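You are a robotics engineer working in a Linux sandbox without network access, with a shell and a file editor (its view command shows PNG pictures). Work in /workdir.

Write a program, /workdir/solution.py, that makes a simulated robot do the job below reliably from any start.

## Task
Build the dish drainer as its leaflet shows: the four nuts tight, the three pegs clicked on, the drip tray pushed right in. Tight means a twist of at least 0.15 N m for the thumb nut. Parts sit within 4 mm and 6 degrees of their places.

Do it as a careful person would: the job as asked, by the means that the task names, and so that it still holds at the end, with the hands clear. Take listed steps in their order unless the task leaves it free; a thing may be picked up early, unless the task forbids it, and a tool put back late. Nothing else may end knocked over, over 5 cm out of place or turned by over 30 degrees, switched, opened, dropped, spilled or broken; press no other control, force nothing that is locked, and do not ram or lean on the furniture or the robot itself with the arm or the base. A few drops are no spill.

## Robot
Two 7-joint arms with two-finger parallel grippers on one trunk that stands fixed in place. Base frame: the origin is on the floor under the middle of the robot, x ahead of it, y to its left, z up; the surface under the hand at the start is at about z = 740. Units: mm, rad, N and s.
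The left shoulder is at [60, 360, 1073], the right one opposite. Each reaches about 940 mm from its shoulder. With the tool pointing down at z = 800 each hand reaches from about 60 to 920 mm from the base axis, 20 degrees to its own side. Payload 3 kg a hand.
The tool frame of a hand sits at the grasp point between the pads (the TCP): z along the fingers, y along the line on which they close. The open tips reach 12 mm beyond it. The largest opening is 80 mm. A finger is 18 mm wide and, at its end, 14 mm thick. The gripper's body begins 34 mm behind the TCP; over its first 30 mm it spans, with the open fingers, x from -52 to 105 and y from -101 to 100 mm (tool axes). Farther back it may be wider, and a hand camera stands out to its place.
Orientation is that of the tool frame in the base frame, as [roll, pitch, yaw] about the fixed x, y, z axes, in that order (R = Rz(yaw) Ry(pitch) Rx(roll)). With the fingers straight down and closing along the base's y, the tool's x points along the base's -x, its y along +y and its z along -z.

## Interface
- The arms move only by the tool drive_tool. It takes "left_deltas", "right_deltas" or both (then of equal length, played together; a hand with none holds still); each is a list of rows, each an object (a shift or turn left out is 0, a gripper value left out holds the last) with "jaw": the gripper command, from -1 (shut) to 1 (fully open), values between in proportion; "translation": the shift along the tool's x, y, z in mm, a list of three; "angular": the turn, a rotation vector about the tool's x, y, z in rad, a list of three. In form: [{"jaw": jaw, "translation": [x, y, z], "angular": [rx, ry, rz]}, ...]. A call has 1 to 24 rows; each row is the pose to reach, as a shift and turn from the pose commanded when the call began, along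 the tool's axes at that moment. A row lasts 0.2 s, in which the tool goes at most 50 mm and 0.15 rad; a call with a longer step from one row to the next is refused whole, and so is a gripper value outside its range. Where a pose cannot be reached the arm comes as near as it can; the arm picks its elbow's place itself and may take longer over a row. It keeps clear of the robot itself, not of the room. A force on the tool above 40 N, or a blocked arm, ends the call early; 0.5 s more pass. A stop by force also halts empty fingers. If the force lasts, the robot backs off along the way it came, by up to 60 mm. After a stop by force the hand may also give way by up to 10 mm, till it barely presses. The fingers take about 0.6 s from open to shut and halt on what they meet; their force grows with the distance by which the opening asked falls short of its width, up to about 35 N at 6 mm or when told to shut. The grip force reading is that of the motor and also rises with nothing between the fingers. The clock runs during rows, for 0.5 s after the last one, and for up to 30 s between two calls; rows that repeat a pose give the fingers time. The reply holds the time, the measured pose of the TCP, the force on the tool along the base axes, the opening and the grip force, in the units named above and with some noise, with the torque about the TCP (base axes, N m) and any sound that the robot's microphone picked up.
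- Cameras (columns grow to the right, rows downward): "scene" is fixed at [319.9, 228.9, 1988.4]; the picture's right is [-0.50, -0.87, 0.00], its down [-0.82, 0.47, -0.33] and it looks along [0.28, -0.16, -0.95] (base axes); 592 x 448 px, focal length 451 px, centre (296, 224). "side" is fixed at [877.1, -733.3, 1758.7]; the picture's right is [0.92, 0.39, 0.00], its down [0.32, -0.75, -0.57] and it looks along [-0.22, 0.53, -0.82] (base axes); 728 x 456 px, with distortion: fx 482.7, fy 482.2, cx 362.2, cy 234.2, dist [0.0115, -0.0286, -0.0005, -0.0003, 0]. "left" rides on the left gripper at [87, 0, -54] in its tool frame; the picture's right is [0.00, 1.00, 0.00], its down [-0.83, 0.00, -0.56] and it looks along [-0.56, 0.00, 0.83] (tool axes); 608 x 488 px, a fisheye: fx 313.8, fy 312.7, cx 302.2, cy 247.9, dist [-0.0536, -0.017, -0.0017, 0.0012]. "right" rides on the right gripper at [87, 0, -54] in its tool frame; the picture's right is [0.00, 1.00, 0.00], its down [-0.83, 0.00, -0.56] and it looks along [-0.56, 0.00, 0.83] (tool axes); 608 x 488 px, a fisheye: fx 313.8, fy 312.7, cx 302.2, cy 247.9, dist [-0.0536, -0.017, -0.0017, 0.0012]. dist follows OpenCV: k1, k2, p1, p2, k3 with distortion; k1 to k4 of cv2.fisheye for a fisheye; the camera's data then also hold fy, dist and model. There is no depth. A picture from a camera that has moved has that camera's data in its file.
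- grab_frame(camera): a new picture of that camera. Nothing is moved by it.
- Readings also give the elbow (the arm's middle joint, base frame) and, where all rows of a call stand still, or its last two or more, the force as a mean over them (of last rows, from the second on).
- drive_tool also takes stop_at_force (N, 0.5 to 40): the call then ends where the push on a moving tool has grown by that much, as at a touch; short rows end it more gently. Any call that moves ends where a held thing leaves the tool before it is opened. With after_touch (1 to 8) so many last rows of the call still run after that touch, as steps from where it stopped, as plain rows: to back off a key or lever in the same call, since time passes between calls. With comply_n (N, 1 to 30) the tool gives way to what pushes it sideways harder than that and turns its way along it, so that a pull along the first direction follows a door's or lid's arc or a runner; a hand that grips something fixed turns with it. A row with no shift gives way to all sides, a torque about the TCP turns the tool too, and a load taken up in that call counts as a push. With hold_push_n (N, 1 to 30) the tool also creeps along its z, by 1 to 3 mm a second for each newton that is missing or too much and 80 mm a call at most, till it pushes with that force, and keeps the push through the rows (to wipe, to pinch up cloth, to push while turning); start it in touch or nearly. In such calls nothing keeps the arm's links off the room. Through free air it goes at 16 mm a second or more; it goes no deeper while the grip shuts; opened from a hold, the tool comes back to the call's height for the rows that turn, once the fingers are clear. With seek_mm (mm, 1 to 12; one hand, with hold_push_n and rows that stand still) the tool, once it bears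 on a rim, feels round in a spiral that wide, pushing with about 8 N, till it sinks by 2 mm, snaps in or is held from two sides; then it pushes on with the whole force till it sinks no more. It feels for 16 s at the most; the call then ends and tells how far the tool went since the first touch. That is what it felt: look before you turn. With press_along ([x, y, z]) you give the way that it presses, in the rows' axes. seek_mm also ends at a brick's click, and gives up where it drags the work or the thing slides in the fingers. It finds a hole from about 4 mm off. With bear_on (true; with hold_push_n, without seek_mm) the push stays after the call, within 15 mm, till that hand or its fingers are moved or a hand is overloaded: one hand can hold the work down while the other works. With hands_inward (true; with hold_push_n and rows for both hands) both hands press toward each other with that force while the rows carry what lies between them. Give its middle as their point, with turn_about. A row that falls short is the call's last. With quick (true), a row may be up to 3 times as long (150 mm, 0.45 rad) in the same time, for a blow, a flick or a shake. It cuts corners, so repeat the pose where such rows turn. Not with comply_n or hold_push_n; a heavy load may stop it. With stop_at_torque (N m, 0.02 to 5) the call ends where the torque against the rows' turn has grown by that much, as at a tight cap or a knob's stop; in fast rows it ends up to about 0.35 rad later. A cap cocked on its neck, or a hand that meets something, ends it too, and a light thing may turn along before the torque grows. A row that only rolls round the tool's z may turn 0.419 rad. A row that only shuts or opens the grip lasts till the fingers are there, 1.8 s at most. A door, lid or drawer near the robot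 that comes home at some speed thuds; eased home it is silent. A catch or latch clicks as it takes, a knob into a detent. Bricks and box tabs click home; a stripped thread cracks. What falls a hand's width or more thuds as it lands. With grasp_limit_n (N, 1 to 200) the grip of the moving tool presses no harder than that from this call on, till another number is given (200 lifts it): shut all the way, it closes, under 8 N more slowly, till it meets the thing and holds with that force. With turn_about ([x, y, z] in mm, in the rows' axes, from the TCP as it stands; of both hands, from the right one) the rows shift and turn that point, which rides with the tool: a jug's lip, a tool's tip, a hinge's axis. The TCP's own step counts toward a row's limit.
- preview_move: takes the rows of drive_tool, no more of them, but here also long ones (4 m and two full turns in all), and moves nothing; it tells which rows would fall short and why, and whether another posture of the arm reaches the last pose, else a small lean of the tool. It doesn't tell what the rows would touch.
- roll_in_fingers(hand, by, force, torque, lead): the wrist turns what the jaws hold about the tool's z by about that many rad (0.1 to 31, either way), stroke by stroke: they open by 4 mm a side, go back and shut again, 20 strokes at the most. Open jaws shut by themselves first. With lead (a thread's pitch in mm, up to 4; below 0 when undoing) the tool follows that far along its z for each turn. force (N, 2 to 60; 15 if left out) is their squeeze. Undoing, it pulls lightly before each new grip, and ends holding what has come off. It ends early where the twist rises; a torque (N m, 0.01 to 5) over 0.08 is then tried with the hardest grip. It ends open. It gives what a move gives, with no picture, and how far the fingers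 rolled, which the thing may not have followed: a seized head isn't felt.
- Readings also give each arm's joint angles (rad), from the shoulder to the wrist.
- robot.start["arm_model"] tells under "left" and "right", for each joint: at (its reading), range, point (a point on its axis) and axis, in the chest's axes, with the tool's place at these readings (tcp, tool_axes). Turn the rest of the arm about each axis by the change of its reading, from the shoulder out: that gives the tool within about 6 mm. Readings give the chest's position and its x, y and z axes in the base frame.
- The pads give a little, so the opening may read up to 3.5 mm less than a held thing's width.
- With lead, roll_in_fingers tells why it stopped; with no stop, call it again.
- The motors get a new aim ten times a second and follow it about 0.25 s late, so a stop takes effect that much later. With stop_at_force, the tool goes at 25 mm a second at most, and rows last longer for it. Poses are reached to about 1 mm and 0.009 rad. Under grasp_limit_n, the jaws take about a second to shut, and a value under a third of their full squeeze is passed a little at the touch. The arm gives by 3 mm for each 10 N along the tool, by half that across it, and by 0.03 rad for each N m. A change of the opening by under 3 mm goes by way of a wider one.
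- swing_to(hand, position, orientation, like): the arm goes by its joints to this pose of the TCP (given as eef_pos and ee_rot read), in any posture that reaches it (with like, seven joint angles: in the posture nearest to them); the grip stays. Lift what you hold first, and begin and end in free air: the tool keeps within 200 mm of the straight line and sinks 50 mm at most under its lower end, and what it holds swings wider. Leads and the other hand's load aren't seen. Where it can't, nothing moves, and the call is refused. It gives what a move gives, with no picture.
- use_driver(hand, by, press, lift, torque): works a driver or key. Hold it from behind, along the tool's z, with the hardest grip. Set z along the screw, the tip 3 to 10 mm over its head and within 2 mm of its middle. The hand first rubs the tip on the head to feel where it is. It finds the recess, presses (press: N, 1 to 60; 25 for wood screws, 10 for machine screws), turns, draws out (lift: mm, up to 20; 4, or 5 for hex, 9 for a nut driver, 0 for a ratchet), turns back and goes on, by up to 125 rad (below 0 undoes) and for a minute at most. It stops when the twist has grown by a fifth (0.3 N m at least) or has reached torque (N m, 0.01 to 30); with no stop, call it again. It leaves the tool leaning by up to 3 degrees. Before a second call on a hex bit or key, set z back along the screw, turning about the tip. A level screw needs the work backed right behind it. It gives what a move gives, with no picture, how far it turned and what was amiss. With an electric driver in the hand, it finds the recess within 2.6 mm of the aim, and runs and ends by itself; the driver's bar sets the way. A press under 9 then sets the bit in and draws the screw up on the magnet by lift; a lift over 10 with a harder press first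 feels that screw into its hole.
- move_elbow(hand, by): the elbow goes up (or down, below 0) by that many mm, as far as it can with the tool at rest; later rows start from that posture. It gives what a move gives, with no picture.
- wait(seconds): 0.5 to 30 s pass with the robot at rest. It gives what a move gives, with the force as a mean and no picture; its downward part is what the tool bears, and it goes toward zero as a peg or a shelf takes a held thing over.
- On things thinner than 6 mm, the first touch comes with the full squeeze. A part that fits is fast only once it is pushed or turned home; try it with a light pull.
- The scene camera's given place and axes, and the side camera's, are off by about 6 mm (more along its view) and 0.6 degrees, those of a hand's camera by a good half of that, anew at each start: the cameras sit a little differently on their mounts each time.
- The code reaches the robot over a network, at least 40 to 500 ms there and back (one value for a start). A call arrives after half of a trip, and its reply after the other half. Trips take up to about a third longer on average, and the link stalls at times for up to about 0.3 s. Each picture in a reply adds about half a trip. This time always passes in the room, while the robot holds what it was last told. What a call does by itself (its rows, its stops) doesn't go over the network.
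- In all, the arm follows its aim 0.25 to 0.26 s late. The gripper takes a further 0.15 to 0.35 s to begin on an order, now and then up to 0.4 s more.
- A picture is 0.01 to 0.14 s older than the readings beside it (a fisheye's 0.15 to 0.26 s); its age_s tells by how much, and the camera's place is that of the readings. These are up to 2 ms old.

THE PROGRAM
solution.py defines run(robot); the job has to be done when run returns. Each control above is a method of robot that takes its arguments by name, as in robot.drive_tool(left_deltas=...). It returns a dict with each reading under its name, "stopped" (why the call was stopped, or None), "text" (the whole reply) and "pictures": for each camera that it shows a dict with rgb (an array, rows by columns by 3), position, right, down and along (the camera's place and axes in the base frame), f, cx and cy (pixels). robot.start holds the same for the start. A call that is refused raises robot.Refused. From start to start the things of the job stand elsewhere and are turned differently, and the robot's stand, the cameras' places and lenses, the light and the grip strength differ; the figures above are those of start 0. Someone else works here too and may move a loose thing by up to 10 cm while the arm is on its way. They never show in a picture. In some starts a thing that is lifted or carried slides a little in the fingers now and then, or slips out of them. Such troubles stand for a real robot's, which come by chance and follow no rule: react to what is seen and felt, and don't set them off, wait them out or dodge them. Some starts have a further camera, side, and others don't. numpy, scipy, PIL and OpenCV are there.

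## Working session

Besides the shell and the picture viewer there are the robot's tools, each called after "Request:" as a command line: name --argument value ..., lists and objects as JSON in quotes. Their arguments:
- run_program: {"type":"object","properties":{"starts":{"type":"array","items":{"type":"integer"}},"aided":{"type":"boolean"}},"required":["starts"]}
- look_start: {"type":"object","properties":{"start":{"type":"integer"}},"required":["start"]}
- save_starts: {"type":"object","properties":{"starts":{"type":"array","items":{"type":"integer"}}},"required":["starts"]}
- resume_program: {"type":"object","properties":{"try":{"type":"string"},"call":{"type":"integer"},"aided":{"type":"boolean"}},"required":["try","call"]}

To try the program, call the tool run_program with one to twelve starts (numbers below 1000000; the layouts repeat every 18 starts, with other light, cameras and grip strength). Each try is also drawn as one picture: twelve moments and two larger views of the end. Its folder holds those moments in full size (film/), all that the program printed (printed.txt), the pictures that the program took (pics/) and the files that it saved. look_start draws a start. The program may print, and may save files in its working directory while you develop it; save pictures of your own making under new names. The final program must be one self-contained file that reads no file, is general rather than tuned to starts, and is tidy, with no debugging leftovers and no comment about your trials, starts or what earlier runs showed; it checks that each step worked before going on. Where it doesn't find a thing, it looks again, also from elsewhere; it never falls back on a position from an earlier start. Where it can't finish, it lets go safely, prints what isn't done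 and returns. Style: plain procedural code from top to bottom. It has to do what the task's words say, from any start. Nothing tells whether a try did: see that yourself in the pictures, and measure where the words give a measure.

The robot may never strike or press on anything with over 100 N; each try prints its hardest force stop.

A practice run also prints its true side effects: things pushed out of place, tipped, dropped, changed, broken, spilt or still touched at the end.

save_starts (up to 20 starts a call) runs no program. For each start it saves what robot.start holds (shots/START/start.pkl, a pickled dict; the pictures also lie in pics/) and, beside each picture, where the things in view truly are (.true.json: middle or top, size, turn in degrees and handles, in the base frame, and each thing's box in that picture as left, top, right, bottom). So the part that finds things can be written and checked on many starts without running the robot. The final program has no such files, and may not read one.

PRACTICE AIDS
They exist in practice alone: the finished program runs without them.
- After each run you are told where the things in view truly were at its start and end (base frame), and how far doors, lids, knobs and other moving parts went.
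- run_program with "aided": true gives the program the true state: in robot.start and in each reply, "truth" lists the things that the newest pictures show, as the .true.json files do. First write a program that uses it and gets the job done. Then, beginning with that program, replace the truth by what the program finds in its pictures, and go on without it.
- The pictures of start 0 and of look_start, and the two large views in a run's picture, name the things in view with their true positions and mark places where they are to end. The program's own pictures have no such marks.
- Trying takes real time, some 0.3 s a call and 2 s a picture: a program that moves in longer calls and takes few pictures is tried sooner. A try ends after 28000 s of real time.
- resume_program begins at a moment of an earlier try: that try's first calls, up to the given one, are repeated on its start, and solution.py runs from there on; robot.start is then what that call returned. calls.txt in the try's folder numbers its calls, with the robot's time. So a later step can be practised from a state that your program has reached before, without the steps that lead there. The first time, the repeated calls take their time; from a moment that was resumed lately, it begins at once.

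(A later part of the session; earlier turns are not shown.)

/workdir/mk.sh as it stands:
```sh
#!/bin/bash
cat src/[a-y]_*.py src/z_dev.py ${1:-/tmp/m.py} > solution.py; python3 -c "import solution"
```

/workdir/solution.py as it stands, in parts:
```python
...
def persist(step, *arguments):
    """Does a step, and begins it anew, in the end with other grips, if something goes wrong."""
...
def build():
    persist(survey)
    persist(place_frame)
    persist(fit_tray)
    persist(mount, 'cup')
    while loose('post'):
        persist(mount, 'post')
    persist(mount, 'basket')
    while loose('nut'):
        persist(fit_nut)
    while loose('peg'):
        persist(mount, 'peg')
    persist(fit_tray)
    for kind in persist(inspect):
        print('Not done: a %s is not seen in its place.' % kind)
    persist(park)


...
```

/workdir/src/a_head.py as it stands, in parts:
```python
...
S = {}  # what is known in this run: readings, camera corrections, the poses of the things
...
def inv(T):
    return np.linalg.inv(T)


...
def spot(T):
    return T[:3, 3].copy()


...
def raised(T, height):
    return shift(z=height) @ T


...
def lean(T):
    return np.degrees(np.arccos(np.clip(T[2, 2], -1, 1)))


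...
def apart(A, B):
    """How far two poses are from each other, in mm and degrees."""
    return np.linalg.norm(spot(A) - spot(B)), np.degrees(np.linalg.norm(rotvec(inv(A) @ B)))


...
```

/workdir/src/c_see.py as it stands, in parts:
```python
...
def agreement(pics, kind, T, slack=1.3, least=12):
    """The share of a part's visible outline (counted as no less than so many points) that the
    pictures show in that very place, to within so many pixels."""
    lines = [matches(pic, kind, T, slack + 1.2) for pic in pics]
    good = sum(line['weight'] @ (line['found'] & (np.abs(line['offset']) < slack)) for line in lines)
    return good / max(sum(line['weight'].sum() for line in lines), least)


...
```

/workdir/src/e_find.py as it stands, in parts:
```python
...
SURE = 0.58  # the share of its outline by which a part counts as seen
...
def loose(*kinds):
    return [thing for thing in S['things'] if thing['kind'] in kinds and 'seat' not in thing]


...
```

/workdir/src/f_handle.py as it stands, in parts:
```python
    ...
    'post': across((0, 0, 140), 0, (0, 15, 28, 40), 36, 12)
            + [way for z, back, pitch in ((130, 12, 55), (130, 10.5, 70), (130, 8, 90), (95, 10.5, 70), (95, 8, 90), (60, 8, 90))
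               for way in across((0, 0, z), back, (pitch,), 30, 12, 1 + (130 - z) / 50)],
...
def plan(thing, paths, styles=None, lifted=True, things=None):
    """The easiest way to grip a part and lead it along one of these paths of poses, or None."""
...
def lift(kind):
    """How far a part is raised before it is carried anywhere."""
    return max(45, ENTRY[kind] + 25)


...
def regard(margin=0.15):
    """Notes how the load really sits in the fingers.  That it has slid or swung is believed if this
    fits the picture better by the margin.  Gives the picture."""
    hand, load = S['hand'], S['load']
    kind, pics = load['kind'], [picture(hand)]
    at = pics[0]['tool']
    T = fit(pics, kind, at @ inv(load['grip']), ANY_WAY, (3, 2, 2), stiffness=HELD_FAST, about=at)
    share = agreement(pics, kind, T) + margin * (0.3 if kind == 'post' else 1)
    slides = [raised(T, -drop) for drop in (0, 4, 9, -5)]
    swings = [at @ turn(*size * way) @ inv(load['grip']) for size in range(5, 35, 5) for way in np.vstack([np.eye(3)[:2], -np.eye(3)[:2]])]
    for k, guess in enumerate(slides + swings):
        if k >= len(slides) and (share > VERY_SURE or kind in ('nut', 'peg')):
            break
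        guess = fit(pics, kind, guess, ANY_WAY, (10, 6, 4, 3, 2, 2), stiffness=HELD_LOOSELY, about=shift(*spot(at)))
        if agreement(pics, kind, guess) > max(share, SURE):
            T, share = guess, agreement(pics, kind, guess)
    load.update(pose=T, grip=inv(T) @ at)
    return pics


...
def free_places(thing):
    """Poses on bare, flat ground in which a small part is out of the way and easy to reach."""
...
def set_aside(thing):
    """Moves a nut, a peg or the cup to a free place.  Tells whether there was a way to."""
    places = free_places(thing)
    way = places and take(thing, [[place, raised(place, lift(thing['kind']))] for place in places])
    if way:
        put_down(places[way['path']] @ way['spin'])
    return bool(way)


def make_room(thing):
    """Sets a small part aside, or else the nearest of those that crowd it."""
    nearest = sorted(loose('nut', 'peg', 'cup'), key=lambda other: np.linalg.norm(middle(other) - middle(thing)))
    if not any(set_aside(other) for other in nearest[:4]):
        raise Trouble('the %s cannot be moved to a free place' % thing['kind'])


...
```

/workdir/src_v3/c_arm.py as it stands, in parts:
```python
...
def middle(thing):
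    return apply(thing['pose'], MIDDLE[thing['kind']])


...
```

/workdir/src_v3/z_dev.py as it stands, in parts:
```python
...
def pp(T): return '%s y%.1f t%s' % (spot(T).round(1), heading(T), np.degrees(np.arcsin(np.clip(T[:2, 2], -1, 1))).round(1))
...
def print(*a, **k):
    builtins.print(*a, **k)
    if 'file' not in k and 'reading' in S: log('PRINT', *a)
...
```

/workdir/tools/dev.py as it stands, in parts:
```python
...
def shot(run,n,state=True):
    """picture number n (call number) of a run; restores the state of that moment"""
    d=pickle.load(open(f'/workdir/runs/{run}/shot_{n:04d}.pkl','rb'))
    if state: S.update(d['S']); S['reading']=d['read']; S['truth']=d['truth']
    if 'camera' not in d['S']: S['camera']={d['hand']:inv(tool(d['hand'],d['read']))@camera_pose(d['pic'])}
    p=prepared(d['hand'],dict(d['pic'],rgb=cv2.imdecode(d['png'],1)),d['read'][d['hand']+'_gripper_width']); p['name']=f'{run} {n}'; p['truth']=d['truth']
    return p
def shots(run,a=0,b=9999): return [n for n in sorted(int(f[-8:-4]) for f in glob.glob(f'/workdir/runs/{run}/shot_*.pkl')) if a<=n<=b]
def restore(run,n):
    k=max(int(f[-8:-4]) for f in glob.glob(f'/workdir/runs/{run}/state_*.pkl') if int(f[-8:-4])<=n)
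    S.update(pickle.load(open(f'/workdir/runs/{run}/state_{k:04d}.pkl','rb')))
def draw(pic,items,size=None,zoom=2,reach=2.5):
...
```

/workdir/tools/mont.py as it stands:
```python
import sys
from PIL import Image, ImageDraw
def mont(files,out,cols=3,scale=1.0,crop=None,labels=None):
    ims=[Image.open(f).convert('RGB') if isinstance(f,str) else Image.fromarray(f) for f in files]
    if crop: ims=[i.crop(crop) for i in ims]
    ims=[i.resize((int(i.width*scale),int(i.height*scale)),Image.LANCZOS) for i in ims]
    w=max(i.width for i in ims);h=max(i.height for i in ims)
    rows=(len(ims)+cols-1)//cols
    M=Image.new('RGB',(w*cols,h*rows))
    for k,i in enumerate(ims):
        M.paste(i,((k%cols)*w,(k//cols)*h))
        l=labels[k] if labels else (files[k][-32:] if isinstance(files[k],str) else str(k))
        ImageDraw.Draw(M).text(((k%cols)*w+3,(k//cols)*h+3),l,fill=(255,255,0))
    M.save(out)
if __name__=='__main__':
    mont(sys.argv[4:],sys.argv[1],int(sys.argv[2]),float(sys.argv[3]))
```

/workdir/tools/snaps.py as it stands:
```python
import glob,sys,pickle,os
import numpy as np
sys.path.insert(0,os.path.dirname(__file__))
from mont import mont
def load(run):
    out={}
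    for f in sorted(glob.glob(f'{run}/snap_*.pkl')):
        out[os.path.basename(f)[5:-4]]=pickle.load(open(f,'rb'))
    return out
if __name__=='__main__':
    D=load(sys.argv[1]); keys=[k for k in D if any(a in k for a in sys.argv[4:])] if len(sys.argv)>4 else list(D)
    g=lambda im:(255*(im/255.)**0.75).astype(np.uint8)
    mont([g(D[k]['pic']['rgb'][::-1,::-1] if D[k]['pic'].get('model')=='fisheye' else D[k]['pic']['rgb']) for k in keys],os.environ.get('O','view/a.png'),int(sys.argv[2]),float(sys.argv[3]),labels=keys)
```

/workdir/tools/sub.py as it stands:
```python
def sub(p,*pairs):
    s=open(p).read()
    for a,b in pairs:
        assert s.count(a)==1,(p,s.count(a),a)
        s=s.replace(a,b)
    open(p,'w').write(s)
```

Request:
run_program --starts '[57,59,60,64]' --aided true

```text
start 57: the program ran to its end; ended at 946 s after 396 calls; force stops 0; side effects: none; picture: runs/031_start57/film.png
truly, at the start (base frame, mm): drainer frame middle [578.0, -35.0, 776.0], turned 26.0 degrees; drainer drip tray middle [454.0, 377.0, 760.0], turned -85.0 degrees; square post middle [689.0, -295.0, 831.0], turned -90.0 degrees; square post middle [689.0, -385.0, 831.0], turned -90.0 degrees; square post middle [769.0, -295.0, 831.0], turned -90.0 degrees; square post middle [769.0, -385.0, 831.0], turned -90.0 degrees; upper basket middle [694.0, 397.0, 774.0], turned -85.0 degrees; drainer cutlery cup middle [669.0, -464.0, 798.0], turned -3.0 degrees; thumb nut middle [377.0, -276.0, 757.0], turned 175.0 degrees; thumb nut middle [389.0, -329.0, 757.0], turned -32.0 degrees; thumb nut middle [317.0, -305.0, 749.0], turned -75.0 degrees; thumb nut middle [393.0, -398.0, 757.0], turned 98.0 degrees; glass peg middle [504.0, -253.0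, 779.0], turned -75.0 degrees; glass peg middle [489.0, -360.0, 779.0], turned -90.0 degrees; glass peg middle [513.0, -422.0, 779.0], turned -117.0 degrees; parts board middle [575.0, 387.0, 744.0], turned -85.0 degrees
truly, at the end (base frame, mm): drainer frame middle [601.0, -42.0, 776.0], turned -81.0 degrees; drainer drip tray middle [581.0, -17.0, 752.0], turned -81.0 degrees; square post middle [535.0, -166.0, 854.0], turned -81.0 degrees; square post middle [703.0, -138.0, 854.0], turned 10.0 degrees; square post middle [489.0, 110.0, 853.0], turned -81.0 degrees; square post middle [657.0, 138.0, 854.0], turned -80.0 degrees; upper basket middle [588.0, -15.0, 917.0], turned -81.0 degrees; drainer cutlery cup middle [625.0, -184.0, 807.0], turned -81.0 degrees; thumb nut middle [377.0, -276.0, 757.0], turned 175.0 degrees; thumb nut middle [389.0, -329.0, 757.0], turned -32.0 degrees; thumb nut middle [317.0, -305.0, 749.0], turned -75.0 degrees; thumb nut middle [393.0, -398.0, 757.0], turned 98.0 degrees; glass peg middle [504.0, -253.0, 779.0], turned -75.0 degrees; glass peg middle [489.0, -360.0, 779.0], turned -90.0 degrees; glass peg middle [513.0, -422.0, 779.0], turned -117.0 degrees
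Setback: the tray is no longer where it was seen.
Setback: TEST the post slipped.

start 59: the program ran to its end; ended at 2350 s after 973 calls; force stops 0; side effects: none; picture: runs/031_start59/film.png
truly, at the start (base frame, mm): drainer frame middle [730.0, -44.0, 776.0], turned 19.0 degrees; drainer drip tray middle [389.0, 384.0, 760.0], turned 68.0 degrees; square post middle [627.0, -309.0, 831.0], turned -91.0 degrees; square post middle [625.0, -399.0, 831.0], turned -91.0 degrees; square post middle [707.0, -311.0, 831.0], turned -91.0 degrees; square post middle [705.0, -401.0, 831.0], turned -91.0 degrees; upper basket middle [645.0, 355.0, 774.0], turned -93.0 degrees; drainer cutlery cup middle [846.0, -327.0, 790.0], turned 127.0 degrees; thumb nut middle [357.0, -127.0, 749.0], turned -100.0 degrees; thumb nut middle [304.0, -345.0, 757.0], turned 88.0 degrees; thumb nut middle [287.0, -390.0, 754.0], turned 158.0 degrees; thumb nut middle [375.0, -468.0, 757.0], turned -47.0 degrees; glass peg middle [459.0, -323.0, 779.0], turned -74.0 degrees; glass peg middle [462.0, -385.0, 779.0], turned 104.0 degrees; glass peg middle [466.0, -461.0, 779.0], turned -171.0 degrees; parts board middle [525.0, -377.0, 759.0], turned -91.0 degrees
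truly, at the end (base frame, mm): drainer frame middle [570.0, -70.0, 776.0], turned -90.0 degrees; drainer drip tray middle [555.0, -43.0, 752.0], turned -90.0 degrees; square post middle [654.0, -182.0, 853.0], turned 0.0 degrees; square post middle [484.0, -181.0, 853.0], turned -90.0 degrees; square post middle [485.0, 99.0, 853.0], turned -90.0 degrees; square post middle [416.0, -21.0, 746.0], turned -46.0 degrees; upper basket middle [645.0, 355.0, 774.0], turned -93.0 degrees; drainer cutlery cup middle [570.0, -215.0, 807.0], turned 90.0 degrees; thumb nut middle [543.0, -420.0, 757.0], turned -175.0 degrees; thumb nut middle [603.0, -484.0, 757.0], turned -152.0 degrees; thumb nut middle [286.0, -390.0, 754.0], turned 158.0 degrees; thumb nut middle [375.0, -468.0, 757.0], turned -47.0 degrees; glass peg middle [426.0, -309.0, 779.0], turned 153.0 degrees; glass peg middle [462.0, -385.0, 779.0], turned 104.0 degrees; glass peg middle [466.0, -461.0, 779.0], turned -171.0 degrees
Setback: TEST the post slipped.
Setback: the post is out of reach.
Setback: the post is out of reach.
Setback: the post is out of reach.
Setback: the post is out of reach.
Setback: the post is out of reach.
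Setback: the post is out of reach.
Not done: basket, post, peg, peg, peg, nut, nut, nut, nut

start 60: the program ran to its end; ended at 1150 s after 499 calls; force stops 0; side effects: none; picture: runs/031_start60/film.png
truly, at the start (base frame, mm): drainer frame middle [538.0, 65.0, 776.0], turned 27.0 degrees; drainer drip tray middle [414.0, 433.0, 760.0], turned -173.0 degrees; square post middle [689.0, -245.0, 831.0], turned -90.0 degrees; square post middle [689.0, -335.0, 831.0], turned -90.0 degrees; square post middle [769.0, -245.0, 831.0], turned -90.0 degrees; square post middle [769.0, -335.0, 831.0], turned -90.0 degrees; upper basket middle [690.0, 434.0, 774.0], turned -95.0 degrees; drainer cutlery cup middle [682.0, -427.0, 798.0], turned -66.0 degrees; thumb nut middle [361.0, -151.0, 749.0], turned -107.0 degrees; thumb nut middle [409.0, -290.0, 757.0], turned -90.0 degrees; thumb nut middle [340.0, -313.0, 749.0], turned -62.0 degrees; thumb nut middle [368.0, -405.0, 757.0], turned -124.0 degrees; glass peg middle [509.0, -144.0, 771.0], turned -83.0 degrees; glass peg middle [475.0, -280.0, 779.0], turned -100.0 degrees; glass peg middle [482.0, -400.0, 779.0], turned -12.0 degrees; parts board middle [589.0, -315.0, 759.0], turned -90.0 degrees
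truly, at the end (base frame, mm): drainer frame middle [570.0, -14.0, 776.0], turned -99.0 degrees; drainer drip tray middle [559.0, 17.0, 752.0], turned -99.0 degrees; square post middle [636.0, -138.0, 853.0], turned -9.0 degrees; square post middle [467.0, -110.0, 853.0], turned -99.0 degrees; square post middle [681.0, 139.0, 853.0], turned -100.0 degrees; square post middle [513.0, 166.0, 853.0], turned 81.0 degrees; upper basket middle [567.0, 16.0, 916.0], turned -99.0 degrees; drainer cutlery cup middle [547.0, -157.0, 807.0], turned 80.0 degrees; thumb nut middle [361.0, -151.0, 749.0], turned -107.0 degrees; thumb nut middle [409.0, -290.0, 757.0], turned -90.0 degrees; thumb nut middle [340.0, -313.0, 749.0], turned -62.0 degrees; thumb nut middle [368.0, -405.0, 757.0], turned -124.0 degrees; glass peg middle [552.0, -309.0, 779.0], turned -67.0 degrees; glass peg middle [475.0, -280.0, 779.0], turned -100.0 degrees; glass peg middle [482.0, -400.0, 779.0], turned -12.0 degrees
Setback: TEST the post slipped.
Setback: the post does not go into its place.

start 64: the program ran to its end; ended at 1178 s after 568 calls; force stops 0; side effects: none; picture: runs/031_start64/film.png
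truly, at the start (base frame, mm): drainer frame middle [736.0, 56.0, 776.0], turned 2.0 degrees; drainer drip tray middle [415.0, 489.0, 760.0], turned -88.0 degrees; square post middle [639.0, -195.0, 831.0], turned -90.0 degrees; square post middle [639.0, -285.0, 831.0], turned -90.0 degrees; square post middle [719.0, -195.0, 831.0], turned -90.0 degrees; square post middle [719.0, -285.0, 831.0], turned -90.0 degrees; upper basket middle [655.0, 499.0, 774.0], turned -88.0 degrees; drainer cutlery cup middle [517.0, -305.0, 798.0], turned 10.0 degrees; thumb nut middle [415.0, -83.0, 749.0], turned -102.0 degrees; thumb nut middle [294.0, -202.0, 753.0], turned -90.0 degrees; thumb nut middle [389.0, -253.0, 757.0], turned 106.0 degrees; thumb nut middle [332.0, -385.0, 757.0], turned -86.0 degrees; glass peg middle [447.0, -78.0, 750.0], turned -80.0 degrees; glass peg middle [456.0, -205.0, 779.0], turned -134.0 degrees; glass peg middle [422.0, -336.0, 779.0], turned -66.0 degrees; parts board middle [539.0, -265.0, 759.0], turned -90.0 degrees
truly, at the end (base frame, mm): drainer frame middle [568.0, 27.0, 776.0], turned -91.0 degrees; drainer drip tray middle [553.0, 56.0, 752.0], turned -90.0 degrees; square post middle [482.0, -84.0, 853.0], turned 0.0 degrees; square post middle [655.0, 195.0, 853.0], turned 0.0 degrees; square post middle [485.0, 196.0, 853.0], turned -90.0 degrees; square post middle [653.0, -86.0, 853.0], turned -91.0 degrees; upper basket middle [561.0, 55.0, 916.0], turned -90.0 degrees; drainer cutlery cup middle [567.0, -119.0, 807.0], turned -90.0 degrees; thumb nut middle [619.0, -370.0, 757.0], turned -72.0 degrees; thumb nut middle [294.0, -202.0, 753.0], turned -90.0 degrees; thumb nut middle [389.0, -253.0, 757.0], turned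 106.0 degrees; thumb nut middle [332.0, -385.0, 757.0], turned -86.0 degrees; glass peg middle [691.0, -357.0, 758.0], turned 32.0 degrees; glass peg middle [456.0, -205.0, 779.0], turned -134.0 degrees; glass peg middle [422.0, -336.0, 779.0], turned -66.0 degrees
Setback: TEST the post slipped.
```

```bash
cd /workdir; for s in 57 59 60 64; do echo == $s; grep -A26 "TEST DROP" runs/031_start$s/dev.log | cut -c1-170; done
```

```text
== 57
 664.6 #278  TEST DROP post [ 358.1 -116.1  744. ] y180.0 t[ 7.7 20.5] [ 358.3 -116.1  743.2] y179.8 t[ 7.7 20.8]
 670.3 #281  PRINT Setback: TEST the post slipped.
 670.3 #281  RECOVER
 672.3 #282  FIND AGAIN post
 696.5 #293  found post ['[339.9 -96.6 744.5] y79.3 t[10.8 79.1]']
 712.5 #298  located post [339.4 -97.9 745.3] y77.9 t[11.2 78.8] 0.82 ERR [0.6 0.  0.7] y-1 tilt 90
 731.6 #307  closed right post cost 3.4 pitch 70 w 11.1 path 1
 735.3 #309  regard [0.5 0.4 0.5] r[ 0.2 -0.5  0.3] 0.91 ERR [0.8 0.5 0.5] y-1 tilt 90
 747.6 #314  regard [0.1 0.3 0.1] r[ 0.  -0.3 -0.2] 0.87 ERR [ 0.4 -0.6  0.8] y-1 tilt 1
 747.6 #314  drainer [0.3 0.3 0. ] y0.0 t[0. 0.] 1
 756.9 #320  lowered [ 0.3 -0.4 38.4] y0.2 t[-0.1 -0.1] [ 0.2 -0.2 -0.3] True
 796.9 #329  drainer [ 0.5 -1.5  0. ] y0.5 t[0. 0.] 2
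 796.9 #329  on seat post [-0.7 -0.3  0.1] y-89.5 t[0. 0.] ERR [ 0.   0.2 -0.4] y-0 tilt 0
 796.9 #329  == mount post
 814.2 #335  located post [ 769.2 -384.1  748. ] y0.2 t[0.2 0. ] 0.90 ERR [0.5 1.  0.5] y0 tilt 0
 827.2 #341  closed right post cost 0.9 pitch 15 w 11.7 path 0
 830.9 #343  regard [-0.3  0.6 -0.6] r[ 0.  -0.1  0. ] 1.00 ERR [0.  0.1 0.3] y-0 tilt 0
 840.8 #348  regard [-0.   0.  -0.1] r[0. 0. 0.] 0.91 ERR [-0.1 -0.1  0.2] y-1 tilt 0
 840.8 #348  drainer [ 0.3 -0.3  0. ] y-0.0 t[0. 0.] 1
 852.8 #354  lowered [0.4 0.1 0.8] y0.0 t[-0.1 -0.2] [-0.6  0.1  0.7] True
 867.3 #361  drainer [-0.4  0.1  0. ] y0.1 t[0. 0.] 2
 867.3 #361  on seat post [-0.1 -0.1  0.1] y-88.0 t[0. 0.] ERR [-0.3  0.7  0.6] y2 tilt 0
 867.3 #361  == mount basket
 887.8 #371  located basket [702.5 398.5 748.6] y-85.4 t[0.  0.2] 1.00 ERR [ 0.  -0.1  0.9] y-0 tilt 0
 904.9 #378  closed left basket cost 0.3 pitch 8 w 2.9 path 0
 907.8 #380  regard [-1.3  0.7  0.1] r[-0.   0.2 -0. ] 0.97 ERR [0.3 0.4 0.7] y-0 tilt 0
 919.7 #383  regard [-0.   0.1  0. ] r[ 0.1 -0.  -0. ] 0.94 ERR [ 0.  -0.4  0.1] y0 tilt 0
== 59
 641.5 #274  TEST DROP post [342.6 -67.4 744.2] y0.0 t[10.8 18.9] [342.  -67.9 742.4] y0.0 t[11.  18.9]
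 646.7 #277  PRINT Setback: TEST the post slipped.
 646.7 #277  RECOVER
 648.6 #278  FIND AGAIN post
 688.8 #292  found post ['[358.2 -77.7 747.6] y46.0 t[45.6 44.4]']
 720.3 #303  located post [356.7 -79.6 745.4] y45.2 t[45.6 44.4] 0.79 ERR [ 0.4 -0.3 -0.1] y1 tilt 90
 746.4 #309  located post [ 707.  -310.9  748.2] y-1.2 t[0.1 0. ] 0.89 ERR [0.1 0.2 0.7] y-0 tilt 0
 757.4 #315  closed right post cost 0.2 pitch 0 w 11.8 path 1
 761.1 #317  regard [ 0.  -0.   0.2] r[-0.  -0.1 -0. ] 0.99 ERR [ 0.9  0.  -0.1] y-0 tilt 0
 767.0 #320  regard [ 0.1 -0.   0.1] r[ 0.1  0.  -0.1] 0.88 ERR [ 0.3 -0.6  0.3] y0 tilt 0
 767.0 #320  drainer [ 0.1 -0.3  0. ] y-0.1 t[0. 0.] 1
 777.5 #325  lowered [-0.   0.1 -0.3] y0.1 t[-0.1  0.2] [-0.8 -0.9 -0.2] True
 789.0 #332  drainer [-0.2 -0.1  0. ] y0.0 t[0. 0.] 2
 789.0 #332  on seat post [-0.4 -0.1 -0.1] y91.3 t[0. 0.] ERR [-0.   0.   0.6] y1 tilt 0
 789.0 #332  == mount post
 834.7 #345  located post [356.9 -79.9 746.1] y42.1 t[45.6 44.4] 0.65 ERR [ 0.5 -0.4  0.1] y-2 tilt 90
 834.7 #345  set aside peg
 854.1 #350    located peg [ 459.8 -323.3  748.2] y0.0 t[0. 0.] 1.00 ERR [ 0.8 -0.3  0.2] y-1 tilt 0
 869.7 #358    closed right peg cost 0.2 pitch 0 w 12.5 path 3
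 872.5 #360    regard [0.2 0.  0.2] r[0.2 0.1 0. ] 0.87 ERR [0.1 0.1 0.3] y-1 tilt 0
 890.7 #369    lowered [-0.1 -0.4 -0.2] y0.1 t[ 0.3 -0.2] [-0.4 -0.3 -0.1] True
 910.2 #377  located post [356.9 -79.9 746. ] y44.0 t[45.6 44.4] 0.80 ERR [ 0.6 -0.5  0.1] y0 tilt 90
 910.2 #377  set aside nut
 926.6 #382    located nut [ 304.3 -344.9  748.2] y0.0 t[0. 0.] 0.83 ERR [0.3 0.1 0.6] y2 tilt 0
 945.0 #387    closed right nut cost 3.5 pitch 32 w 25.0 path 2
 947.8 #389    regard [ 0.1 -0.1  0.2] r[0.1 0.1 0. ] 1.00 ERR [ 0.3 -0.5 -0.4] y2 tilt 0
 957.5 #393    lowered [ 0.7 -0.4  0. ] y-0.1 t[-0.2 -0. ] [0.3 0.9 0.1] True
== 60
 672.2 #296  TEST DROP post [356.   12.8 744. ] y180.0 t[ 3.4 21.7] [354.5  12.5 742.1] y179.9 t[ 3.5 21.6]
 677.4 #299  PRINT Setback: TEST the post slipped.
 677.4 #299  RECOVER
 679.4 #300  FIND AGAIN post
 717.1 #314  found post ['[354.9  21.3 744.9] y73.1 t[15.8 74.2]']
 737.1 #320  located post [354.8  21.4 746.2] y75.1 t[15.6 74.4] 0.92 ERR [ 0.3  0.8 -0.2] y1 tilt 90
 766.0 #332  closed left post cost 5.2 pitch 90 w 11.1 path 0
 769.8 #334  regard [-0.2  0.3 -2.5] r[-0.4  0.9  0.3] 0.94 ERR [1.3 1.1 1.4] y-0 tilt 90
 786.5 #341  regard [-0.9  0.4  0.1] r[ 4.8  0.9 -0.1] 0.88 ERR [1.1 3.6 1.1] y5 tilt 2
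 786.5 #341  drainer [-0.3  0.1  0. ] y0.0 t[0. 0.] 1
 789.2 #343  regard [-3.7  0.  -0. ] r[-0.2 28.7  0.3] 0.83 ERR [ -3.6 -18.7   5.7] y5 tilt 2
 789.2 #343  drainer [-0.  0.  0.] y0.0 t[0. 0.] 1
 794.2 #345  regard [-2.5  0.   1.3] r[-0.1  0.   0.2] 0.85 ERR [ -4.3 -18.7  -7.2] y4 tilt 27
 794.2 #345  drainer [0.3 0.  0. ] y-0.0 t[0. 0.] 1
 806.8 #351  lowered [-0.2 -0.2 -4. ] y0.0 t[0.3 0. ] [-0.09  0.08 -0.3 ] False
 814.3 #355  regard [ 0. -0.  0.] r[-0.1  0.   0.1] 0.83 ERR [ -3.5 -18.7  -7.3] y4 tilt 27
 814.3 #355  drainer [0.1 0.  0. ] y0.0 t[0. 0.] 1
 827.1 #361  lowered [-0.3 -0.  -4. ] y-0.1 t[0.3 0. ] [-0.13 -0.16 -0.71] False
 834.6 #365  regard [ 0. -0.  0.] r[-0.1 -0.   0. ] 0.82 ERR [ -3.7 -18.7  -6.5] y4 tilt 27
 834.6 #365  drainer [-0.1 -0.1  0. ] y-0.0 t[0. 0.] 1
 847.5 #371  lowered [-0.5  0.9 -4.4] y0.1 t[0.1 0.1] [ 0.29 -0.28 -0.94] False
 852.8 #373  PRINT Setback: the post does not go into its place.
 852.8 #373  RECOVER
 874.7 #384    lowered [17.  -0.9  0.8] y0.0 t[-0.3  0.1] [-0.6 -0.2  1.8] True
 876.4 #385    ! drive_tool  ['heard: thud'] [391. 155. 765.] [ 0.05 -0.09  0.12]
 902.3 #397  located post [363.4  23.  745.6] y79.3 t[ 9.1 80.9] 0.84 ERR [ 0.6  0.4 -0.2] y-2 tilt 90
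 923.7 #406  closed left post cost 5.1 pitch 70 w 11.4 path 1
== 64
 728.7 #345  TEST DROP post [329.  -17.8 743.9] y180.0 t[-0. 22.] [329.6 -15.9 741.7] y-180.0 t[-0.  21.7]
 733.9 #348  PRINT Setback: TEST the post slipped.
 733.9 #348  RECOVER
 735.8 #349  FIND AGAIN post
 757.9 #361  found post ['[329.   -5.2 744.6] y90.7 t[-0.1 89.7]']
 775.2 #368  located post [327.3  -6.3 743.5] y89.2 t[ 0.5 89. ] 0.84 ERR [-0.   0.2 -1.2] y-1 tilt 90
 808.3 #382  closed left post cost 4.6 pitch 70 w 11.4 path 0
 812.0 #384  regard [-0.   0.5 -0.1] r[-0.3 -0.  -0.2] 0.87 ERR [-0.5  0.8 -1.4] y-1 tilt 90
 825.8 #390  regard [-0.2 -0.  -0.3] r[ 0.1 -0.3  0.1] 0.93 ERR [-0.3  1.3  0.3] y-0 tilt 1
 825.8 #390  drainer NOT SEEN 1
 825.8 #390  LOCATE DRAINER
 838.6 #397  drainer [ 0.2 -0.4  0. ] y0.0 t[0. 0.] 2
 846.6 #401  regard [-0.1  0.1 -0.1] r[ 0.1 -0.2 -0. ] 0.96 ERR [-0.4  0.9  0.5] y0 tilt 0
 846.6 #401  drainer NOT SEEN 1
 858.0 #407  lowered [0.4 0.9 0.5] y0.1 t[-0.3  0.3] [ 1.  -0.8  0.9] True
 873.4 #415  drainer [0.  0.2 0. ] y-0.0 t[0. 0.] 2
 873.4 #415  on seat post [ 0.2 -0.  -0.4] y0.4 t[0. 0.] ERR [-0.3  0.9 -0. ] y0 tilt 0
 873.4 #415  == mount post
 897.3 #428  located post [ 638.7 -194.7  747.9] y-0.1 t[0.1 0. ] 0.95 ERR [-0.2  0.4  0.4] y-0 tilt 0
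 907.3 #433  closed right post cost 0.1 pitch 0 w 11.9 path 2
 911.0 #435  regard [ 0.1  0.  -0.9] r[-0.1  0.9 -0. ] 0.97 ERR [-1.5 -0.2  1.1] y-0 tilt 0
 917.6 #439  regard [0.2 0.  0.1] r[ 0.1  0.6 -0. ] 0.92 ERR [ 0.2 -1.5  0.2] y-0 tilt 1
 917.6 #439  drainer [0.  0.5 0. ] y-0.0 t[0. 0.] 1
 919.3 #441  regard [-0.1 -0.   0. ] r[-0.  -0.5 -0. ] 0.88 ERR [ 0.1 -0.8  1. ] y0 tilt 1
 919.3 #441  drainer [-0.1 -0.1  0. ] y-0.0 t[0. 0.] 1
 927.8 #447  lowered [ 1.   0.2 42.5] y0.3 t[-0.5 -0. ] [ 0.1 -0.4 -0.7] True
 935.9 #448  ! drive_tool stopped in row 2 (right hand): it sank and bears again, or is held from two sides; the commanded pose is now the measured one [] [484.8 -85.6 91
```

```bash
cd /workdir; cat > /tmp/t12.py <<'E'
import sys,re; sys.path.insert(0,'/workdir/tools')
from dev import *
from PIL import Image
run='031_start60'; restore(run,300); ims=[]
for n in (334,341,343):
    p=shot(run,n); load=S['load']; T=p['tool']@inv(load['grip'])
    print(n,pp(T),agreement([p],'post',T), spot(load['grip']))
    ims.append(draw(p,[('post',T)],None,1))
Image.fromarray(np.hstack(ims)).save('view/t9.png')
E
python3 /tmp/t12.py
```

```text
334 [355.3  21.9 814. ] y-105.3 t[16. 74.] 0.335271267440507 [  7.61   0.   130.34]
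341 [679.9 140.6 831.4] y81.1 t[ 0.2 -0.1] 0.34229737589185033 [  5.11  -0.34 130.55]
343 [680.7 139.6 833.4] y80.9 t[-0.2  0.3] 0.6994179430466175 [  5.15  -0.76 131.46]
```

View /workdir/view/t9.png

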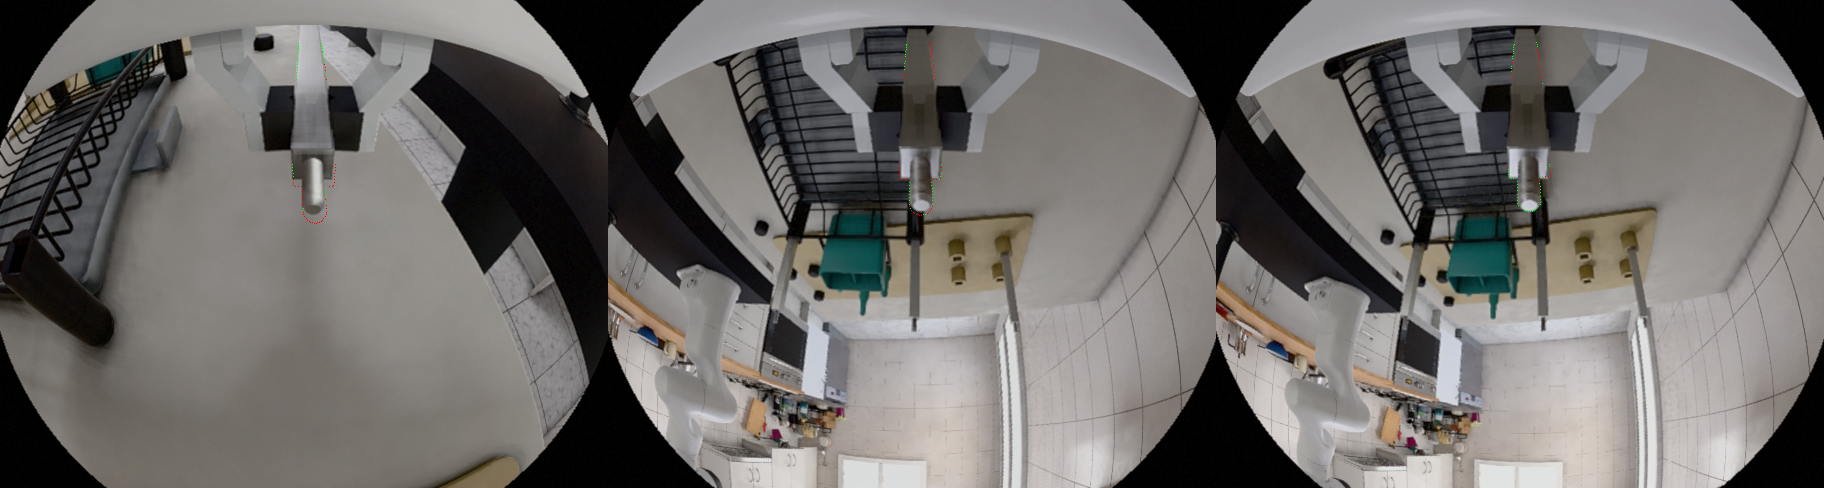

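```bash
cd /workdir; cat > /tmp/e1.py <<'E'
import sys; sys.path.insert(0,'/workdir/tools')
from sub import sub
sub('src/f_handle.py',
("""        if agreement(pics, kind, guess) > max(share, SURE):
            T, share = guess, agreement(pics, kind, guess)
""","""        doubt = (kind == 'post') * max(apart(guess, at @ inv(load['grip']))[1] - 5, 0) / 120  # it is seen along its length
        if agreement(pics, kind, guess) > max(share + doubt, SURE):
            T, share = guess, agreement(pics, kind, guess) - doubt
"""),
("(95, 8, 90), (60, 8, 90))","(95, 8, 90), (60, 8, 90), (30, 8, 90))"),
('''    """Moves a nut, a peg or the cup to a free place.  Tells whether there was a way to."""''','''    """Moves a small part or a fallen post to a free place.  Tells whether there was a way to."""'''),
("""    nearest = sorted(loose('nut', 'peg', 'cup'), key=lambda other: np.linalg.norm(middle(other) - middle(thing)))
    if not any(set_aside(other) for other in nearest[:4]):
""","""    nearest = sorted(loose('nut', 'peg', 'cup'), key=lambda other: np.linalg.norm(middle(other) - middle(thing)))
    crowd = [other for other in nearest if other is not thing and np.linalg.norm(middle(other) - middle(thing)) < 250]
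    if not any(set_aside(other) for other in [thing] + crowd[:3]):
"""),
('"""Sets a small part aside, or else','"""Sets a part aside, or else'))
E
python3 /tmp/e1.py; ./mk.sh /tmp/hk2.py; cat > /tmp/t13.py <<'E'
import sys,re; sys.path.insert(0,'/workdir/tools')
from dev import *
run='031_start59'; restore(run,340); p=shot(run,shots(run,333,345)[-1])
post=[t for t in loose('post') if lean(t['pose'])>45][0]
t0=time.time(); places=free_places(post); print([middle(dict(post,pose=P)).round() for P in places[::8]])
w=plan(post,[[P,raised(P,lift('post'))] for P in places]); print(w and (w['cost'],w['hand'],spot(w['style']['grip']),w['path']),time.time()-t0)
E
python3 /tmp/t13.py; grep -n "== mount post\|Setback" runs/031_start59/dev.log | head
```

```text
[array([390., 282., 755.])]
(np.float64(8.442033898138945), 'left', array([ 8.,  0., 30.]), np.int64(2)) 6.866275787353516
40: 490.3 #204  == mount post
49: 545.6 #230  == mount post
58: 602.0 #258  == mount post
63: 646.7 #277  PRINT Setback: TEST the post slipped.
76: 789.0 #332  == mount post
95:1048.3 #429  PRINT Setback: the post is out of reach.
115:1322.7 #542  PRINT Setback: the post is out of reach.
135:1592.3 #653  PRINT Setback: the post is out of reach.
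155:1834.1 #754  PRINT Setback: the post is out of reach.
175:2070.8 #858  PRINT Setback: the post is out of reach.
```

```bash
cd /workdir; cat /tmp/m.py; ls tools; ls runs/031_start59/state*; sed -n 330,335p runs/031_start59/calls.txt | cut -c1-150
```

```text
SIDE={L:1,R:-1}
def run(robot):
    dev_init(robot)
    T={(t['name'],tuple(t['centre'])):t for t in robot.start['truth']}
    pickle.dump(robot.start['truth'],open('truth.pkl','wb'))
    S['things'] = [{'kind': KIND[n], 'pose': P} for n in KIND for P in truth(n)]
    S['floor']=950
    frame=of('frame')[0]
    for hand,other in ((R,L),(L,R)):
        s=SIDE[hand]
        travel(other,placed(pointing(0),[400,-s*440,1030]))
        S['tag']='survey_'+hand
        for x,y,yaw,pitch in ((400,420,0,-15),(680,450,-60,-10),(580,130,75,-12),(380,100,-10,0)):
            P=pointing(s*yaw,pitch); P=placed(P,np.array([x,s*y,1080])-apply(P,CAMERA))
            travel(hand,P); picture(hand)
        S['tag']='calib_'+hand; pics=[]
        for pitch in (25,0,-25):
            pics.append(view(hand,apply(frame['pose'],[20,0,40]),270,pics,frame,pitch))
    travel(L,placed(pointing(0),[400,440,1030])); S['floor']=0
    odd=[t for t in robot.start['truth'] if t['tilt']>3 and t['name'] in KIND]
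    far=max([t for t in robot.start['truth'] if t['name'] in ('square post','drainer cutlery cup')],key=lambda t:t['centre'][0])
    near=min([t for t in robot.start['truth'] if t['name']=='thumb nut'],key=lambda t:t['centre'][0])
    for k,t in enumerate(odd+[u for u in (far,near) if u not in odd]):
        thing=min(S['things'],key=lambda a:np.linalg.norm(spot(a['pose'])[:2]-t['centre'][:2])); pics=[]
        S['tag']='close%d_%s'%(k,thing['kind']); print(S['tag'],t['centre'],t['tilt'])
        for n in range(3 if t in odd else 2):
            pics.append(view(R,np.array(t['centre'])+[0,0,40*(thing['kind']=='post')],{'nut':140,'peg':160,'cup':200,'post':190}[thing['kind']],pics,thing))
_t.py
_t2.py
ba.py
dev.py
drysum.py
fake.py
fine.pkl
geo.py
hook_drop.py
layouts.pkl
mont.py
mounts.pkl
nuts.py
offsurvey.py
res.sh
shape.py
slips.py
snaps.py
sub.py
why.py
runs/031_start59/state_0000.pkl
runs/031_start59/state_0051.pkl
runs/031_start59/state_0102.pkl
runs/031_start59/state_0172.pkl
runs/031_start59/state_0204.pkl
runs/031_start59/state_0230.pkl
runs/031_start59/state_0258.pkl
runs/031_start59/state_0332.pkl
330 786.8 s drive_tool
331 789.0 s drive_tool
332 789.1 s grab_frame
333 793.5 s drive_tool
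334 793.6 s grab_frame
335 796.5 s drive_tool
```

```bash
cd /workdir; cat tools/res.sh; bash tools/res.sh 031_start59 332; tail -25 solution.py
```

```text
#!/bin/bash
# tools/res.sh RUN CALL [extra.py]: build a solution.py that goes on from that saved step
f=$(printf "/workdir/runs/%s/state_%04d.pkl" $1 $2); ls $f || exit 1
cat > /tmp/mr.py <<F
_build, _persist = build, persist
def persist(step, *a):
    if 'wait_for' in S:
        if (step.__name__, a, len(mounted('peg'))) != S['wait_for'] and not (step.__name__, a) in (('mount', ('post',)), ('fit_nut', ()), ('mount', ('peg',))): return []
        del S['wait_for']
    return _persist(step, *a)
def build():
    S.update(pickle.load(open('$f', 'rb'))); S['wait_for'] = S['step']
    _build()
F
cat $3 /dev/null >> /tmp/mr.py
cd /workdir; ./mk.sh /tmp/mr.py
/workdir/runs/031_start59/state_0332.pkl
wrapped('follow_drainer', _follow0, lambda r, pics: log('drainer', pp(inv(S['f0']) @ S['frame']['pose']) if r else 'NOT SEEN', len(pics)))
wrapped('lower', None, lambda r, goal, *a: log('lowered', pp(inv(goal) @ S['load']['pose']), force(S['hand']), bool(S['reading']['stopped'])))
wrapped('click_on', None, lambda r, goal: log('clicked', r, pp(inv(goal) @ S['load']['pose']), force(S['hand'])))
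wrapped('push_tray', None, lambda r: log('pushed', r, S['hand'], pp(inv(S['frame']['pose']) @ mounted('tray')[0]['pose'])))
wrapped('seen_on_seat', None, lambda r, t: log('on seat', t['kind'], 'NOT SEEN' if r is None else pp(r), true_near(t)))
def _rolled(r, hand, angle, down=0, regrip=False, **k):
    j = S['reading'][hand + '_joint angles'][6]
    if not regrip: S['turned'] = S.get('turned', 0) + abs(j - S['j0'])
    if r: log('roll stopped', '%.1f' % S['turned'], spot(tool(hand)), force(hand), S['reading'][hand + '_moment'])
wrapped('roll', lambda hand, *a, **k: S.update(j0=S['reading'][hand + '_joint angles'][6]), _rolled)
wrapped('make_tight', None, lambda r, hand: log('tight', r, 'turned %.1f' % S.pop('turned', 0), 'twist %.2f' % twist(hand), spot(tool(hand)), force(hand)))
def _call_text(name, **k):
    try: return _call(name, **k)
    except Trouble:
        log('TEXT', repr(S['reading']['text'])[:900]); raise
_call, call = call, _call_text
_build, _persist = build, persist
def persist(step, *a):
    if 'wait_for' in S:
        if (step.__name__, a, len(mounted('peg'))) != S['wait_for'] and not (step.__name__, a) in (('mount', ('post',)), ('fit_nut', ()), ('mount', ('peg',))): return []
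        del S['wait_for']
    return _persist(step, *a)
def build():
    S.update(pickle.load(open('/workdir/runs/031_start59/state_0332.pkl', 'rb'))); S['wait_for'] = S['step']
    _build()
```

```bash
cd /workdir; bash tools/res.sh 031_start59 332 >/dev/null; python3 - <<'E'
s=open('/workdir/solution.py').read()
s=s.replace("""    persist(mount, 'basket')
    while loose('nut'):""","""    persist(mount, 'basket')
    return persist(park)
    while loose('nut'):""")
open('/workdir/solution.py','w').write(s)
E
```

```text
(no output)
```

Request:
resume_program --try "031_start59" --call 332 --aided true

```text
start 59: the program ran to its end; ended at 1152 s after 134 calls; force stops 0; side effects: none; picture: runs/032_start59/film.png
truly, at the start (base frame, mm): drainer frame middle [730.0, -44.0, 776.0], turned 19.0 degrees; drainer drip tray middle [389.0, 384.0, 760.0], turned 68.0 degrees; square post middle [627.0, -309.0, 831.0], turned -91.0 degrees; square post middle [625.0, -399.0, 831.0], turned -91.0 degrees; square post middle [707.0, -311.0, 831.0], turned -91.0 degrees; square post middle [705.0, -401.0, 831.0], turned -91.0 degrees; upper basket middle [645.0, 355.0, 774.0], turned -93.0 degrees; drainer cutlery cup middle [846.0, -327.0, 790.0], turned 127.0 degrees; thumb nut middle [357.0, -127.0, 749.0], turned -100.0 degrees; thumb nut middle [304.0, -345.0, 757.0], turned 88.0 degrees; thumb nut middle [287.0, -390.0, 754.0], turned 158.0 degrees; thumb nut middle [375.0, -468.0, 757.0], turned -47.0 degrees; glass peg middle [459.0, -323.0, 779.0], turned -74.0 degrees; glass peg middle [462.0, -385.0, 779.0], turned 104.0 degrees; glass peg middle [466.0, -461.0, 779.0], turned -171.0 degrees; parts board middle [525.0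, -377.0, 759.0], turned -91.0 degrees
truly, at the end (base frame, mm): drainer frame middle [570.0, -70.0, 776.0], turned -90.0 degrees; drainer drip tray middle [555.0, -42.0, 752.0], turned -90.0 degrees; square post middle [655.0, -182.0, 853.0], turned 0.0 degrees; square post middle [484.0, -182.0, 853.0], turned -90.0 degrees; square post middle [484.0, 98.0, 853.0], turned -90.0 degrees; square post middle [654.0, 98.0, 853.0], turned 90.0 degrees; upper basket middle [563.0, -42.0, 916.0], turned -90.0 degrees; drainer cutlery cup middle [571.0, -216.0, 807.0], turned 90.0 degrees; thumb nut middle [543.0, -420.0, 757.0], turned -175.0 degrees; thumb nut middle [304.0, -345.0, 757.0], turned 88.0 degrees; thumb nut middle [287.0, -390.0, 754.0], turned 158.0 degrees; thumb nut middle [375.0, -468.0, 757.0], turned -47.0 degrees; glass peg middle [459.0, -323.0, 779.0], turned -74.0 degrees; glass peg middle [462.0, -385.0, 779.0], turned 104.0 degrees; glass peg middle [466.0, -461.0, 779.0], turned -171.0 degrees
```

```bash
cd /workdir; cp -r src src_v4; cat src/[a-y]_*.py > /tmp/final.py; wc /tmp/final.py; python3 -m pyflakes /tmp/final.py 2>&1 | head; python3 - <<'E'
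import ast,collections,re
src=open('/tmp/final.py').read(); t=ast.parse(src)
uses=collections.Counter(n.id for n in ast.walk(t) if isinstance(n,ast.Name) and isinstance(n.ctx,ast.Load))
top=[n.name for n in t.body if isinstance(n,(ast.FunctionDef,ast.ClassDef))]+[x.id for n in t.body if isinstance(n,ast.Assign) for tg in n.targets for x in ast.walk(tg) if isinstance(x,ast.Name) and isinstance(x.ctx,ast.Store)]
print('unused',[n for n in top if not uses[n]])
funcs={n.name:n for n in t.body if isinstance(n,ast.FunctionDef)}
# defaults never overridden / always overridden
calls=collections.defaultdict(list)
for n in ast.walk(t):
    if isinstance(n,ast.Call) and isinstance(n.func,ast.Name): calls[n.func.id].append(n)
for name,f in funcs.items():
    args=[a.arg for a in f.args.args]; d=args[len(args)-len(f.args.defaults):]
    for a in d+[k.arg for k in f.args.kwonlyargs]:
        i=args.index(a) if a in args else 99
        given=[len(c.args)>i or any(k.arg==a for k in c.keywords) or any(isinstance(x,ast.Starred) for x in c.args) for c in calls[name]]
        if not any(given): print('never given',name,a)
        elif all(given): print('always given',name,a)
    loc={x.id for x in ast.walk(f) if isinstance(x,ast.Name) and isinstance(x.ctx,ast.Store)}|set(args)
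    used={x.id for x in ast.walk(f) if isinstance(x,ast.Name) and isinstance(x.ctx,ast.Load)}
    if loc-used-{'_'}: print('unused local',name,loc-used-{'_'})
    if loc&set(funcs): print('shadow',name,loc&set(funcs))
print(collections.Counter(len(l)//10*10 for l in src.split('\n') if len(l)>=120))
print(sorted(set(re.findall(r"S\['(\w+)'\]",src))))
print([f for f in funcs if not ast.get_docstring(funcs[f])])
E
grep -n "comply_n\|swing_to\|move_elbow" /tmp/final.py | cut -c1-140; grep -c "swing_to\|move_elbow" runs/029*/calls.log runs/030*/calls.log | tr '\n' ' '
```

```text
 1821 11795 88693 /tmp/final.py
python3.13: No module named pyflakes
unused ['run']
always given wrap period
never given pointing roll
shadow pointing {'roll'}
shadow forward {'twist'}
never given effort load
shadow outline {'across'}
always given fit free
always given follow width
never given move width
always given settle within
always given looking pitch
shadow from_above {'across'}
shadow upright_edges {'across'}
shadow style {'roll', 'grip'}
shadow across {'roll'}
never given lower limit
Counter({120: 36, 130: 11, 140: 2})
['aim', 'basket', 'calibrated', 'camera', 'clouds', 'floors', 'frame', 'hand', 'load', 'lowest', 'mount', 'neutral', 'nut', 'off_boards', 'off_room', 'off_table', 'post', 'reading', 'robot', 'site', 'table', 'things', 'tray', 'tried']
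['unit', 'shift', 'framed', 'inv', 'apply', 'spot', 'raised', 'rotvec', 'heading', 'lean', 'wrap', 'coincide', 'between', 'rod', 'wire', 'block', 'rounded', 'wire_basket', 'frame_pieces', 'basket_pieces', 'shoulder', 'points_of', 'middle', 'gap_to_boxes', 'project', 'sample', 'finger_pieces', 'camera_pose', 'picture', 'shows', 'tool', 'force', 'opening', 'others', 'park', 'hand_for', 'blurred', 'distance_from', 'footprints', 'known', 'whole_table', 'loose', 'mounted', 'height_over', 'nearer_hand', 'base_of', 'let_down', 'build', 'run']
622:    S['aim'][hand] = tool(hand) if stopped or 'hold_push_n' in options or 'comply_n' in options else poses[-1]
710:            call('swing_to', hand=hand, position=S['reading'][hand + '_eef_pos'], orientation=S['reading'][hand + '_ee_rot'],
714:        call('move_elbow', hand=hand, by=float(max(miss[2], 0) + 10))
runs/029_start24/calls.log:14 runs/029_start36/calls.log:32 runs/029_start37/calls.log:23 runs/029_start38/calls.log:24 runs/029_start39/calls.log:17 runs/029_start40/calls.log:22 runs/029_start41/calls.log:21 runs/029_start43/calls.log:18 runs/029_start44/calls.log:20 runs/029_start46/calls.log:27 runs/029_start48/calls.log:17 runs/029_start51/calls.log:25 runs/030_start41/calls.log:13 runs/030_start44/calls.log:12 runs/030_start51/calls.log:12 runs/030_start54/calls.log:31 runs/030_start55/calls.log:16 runs/030_start56/calls.log:28 
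```

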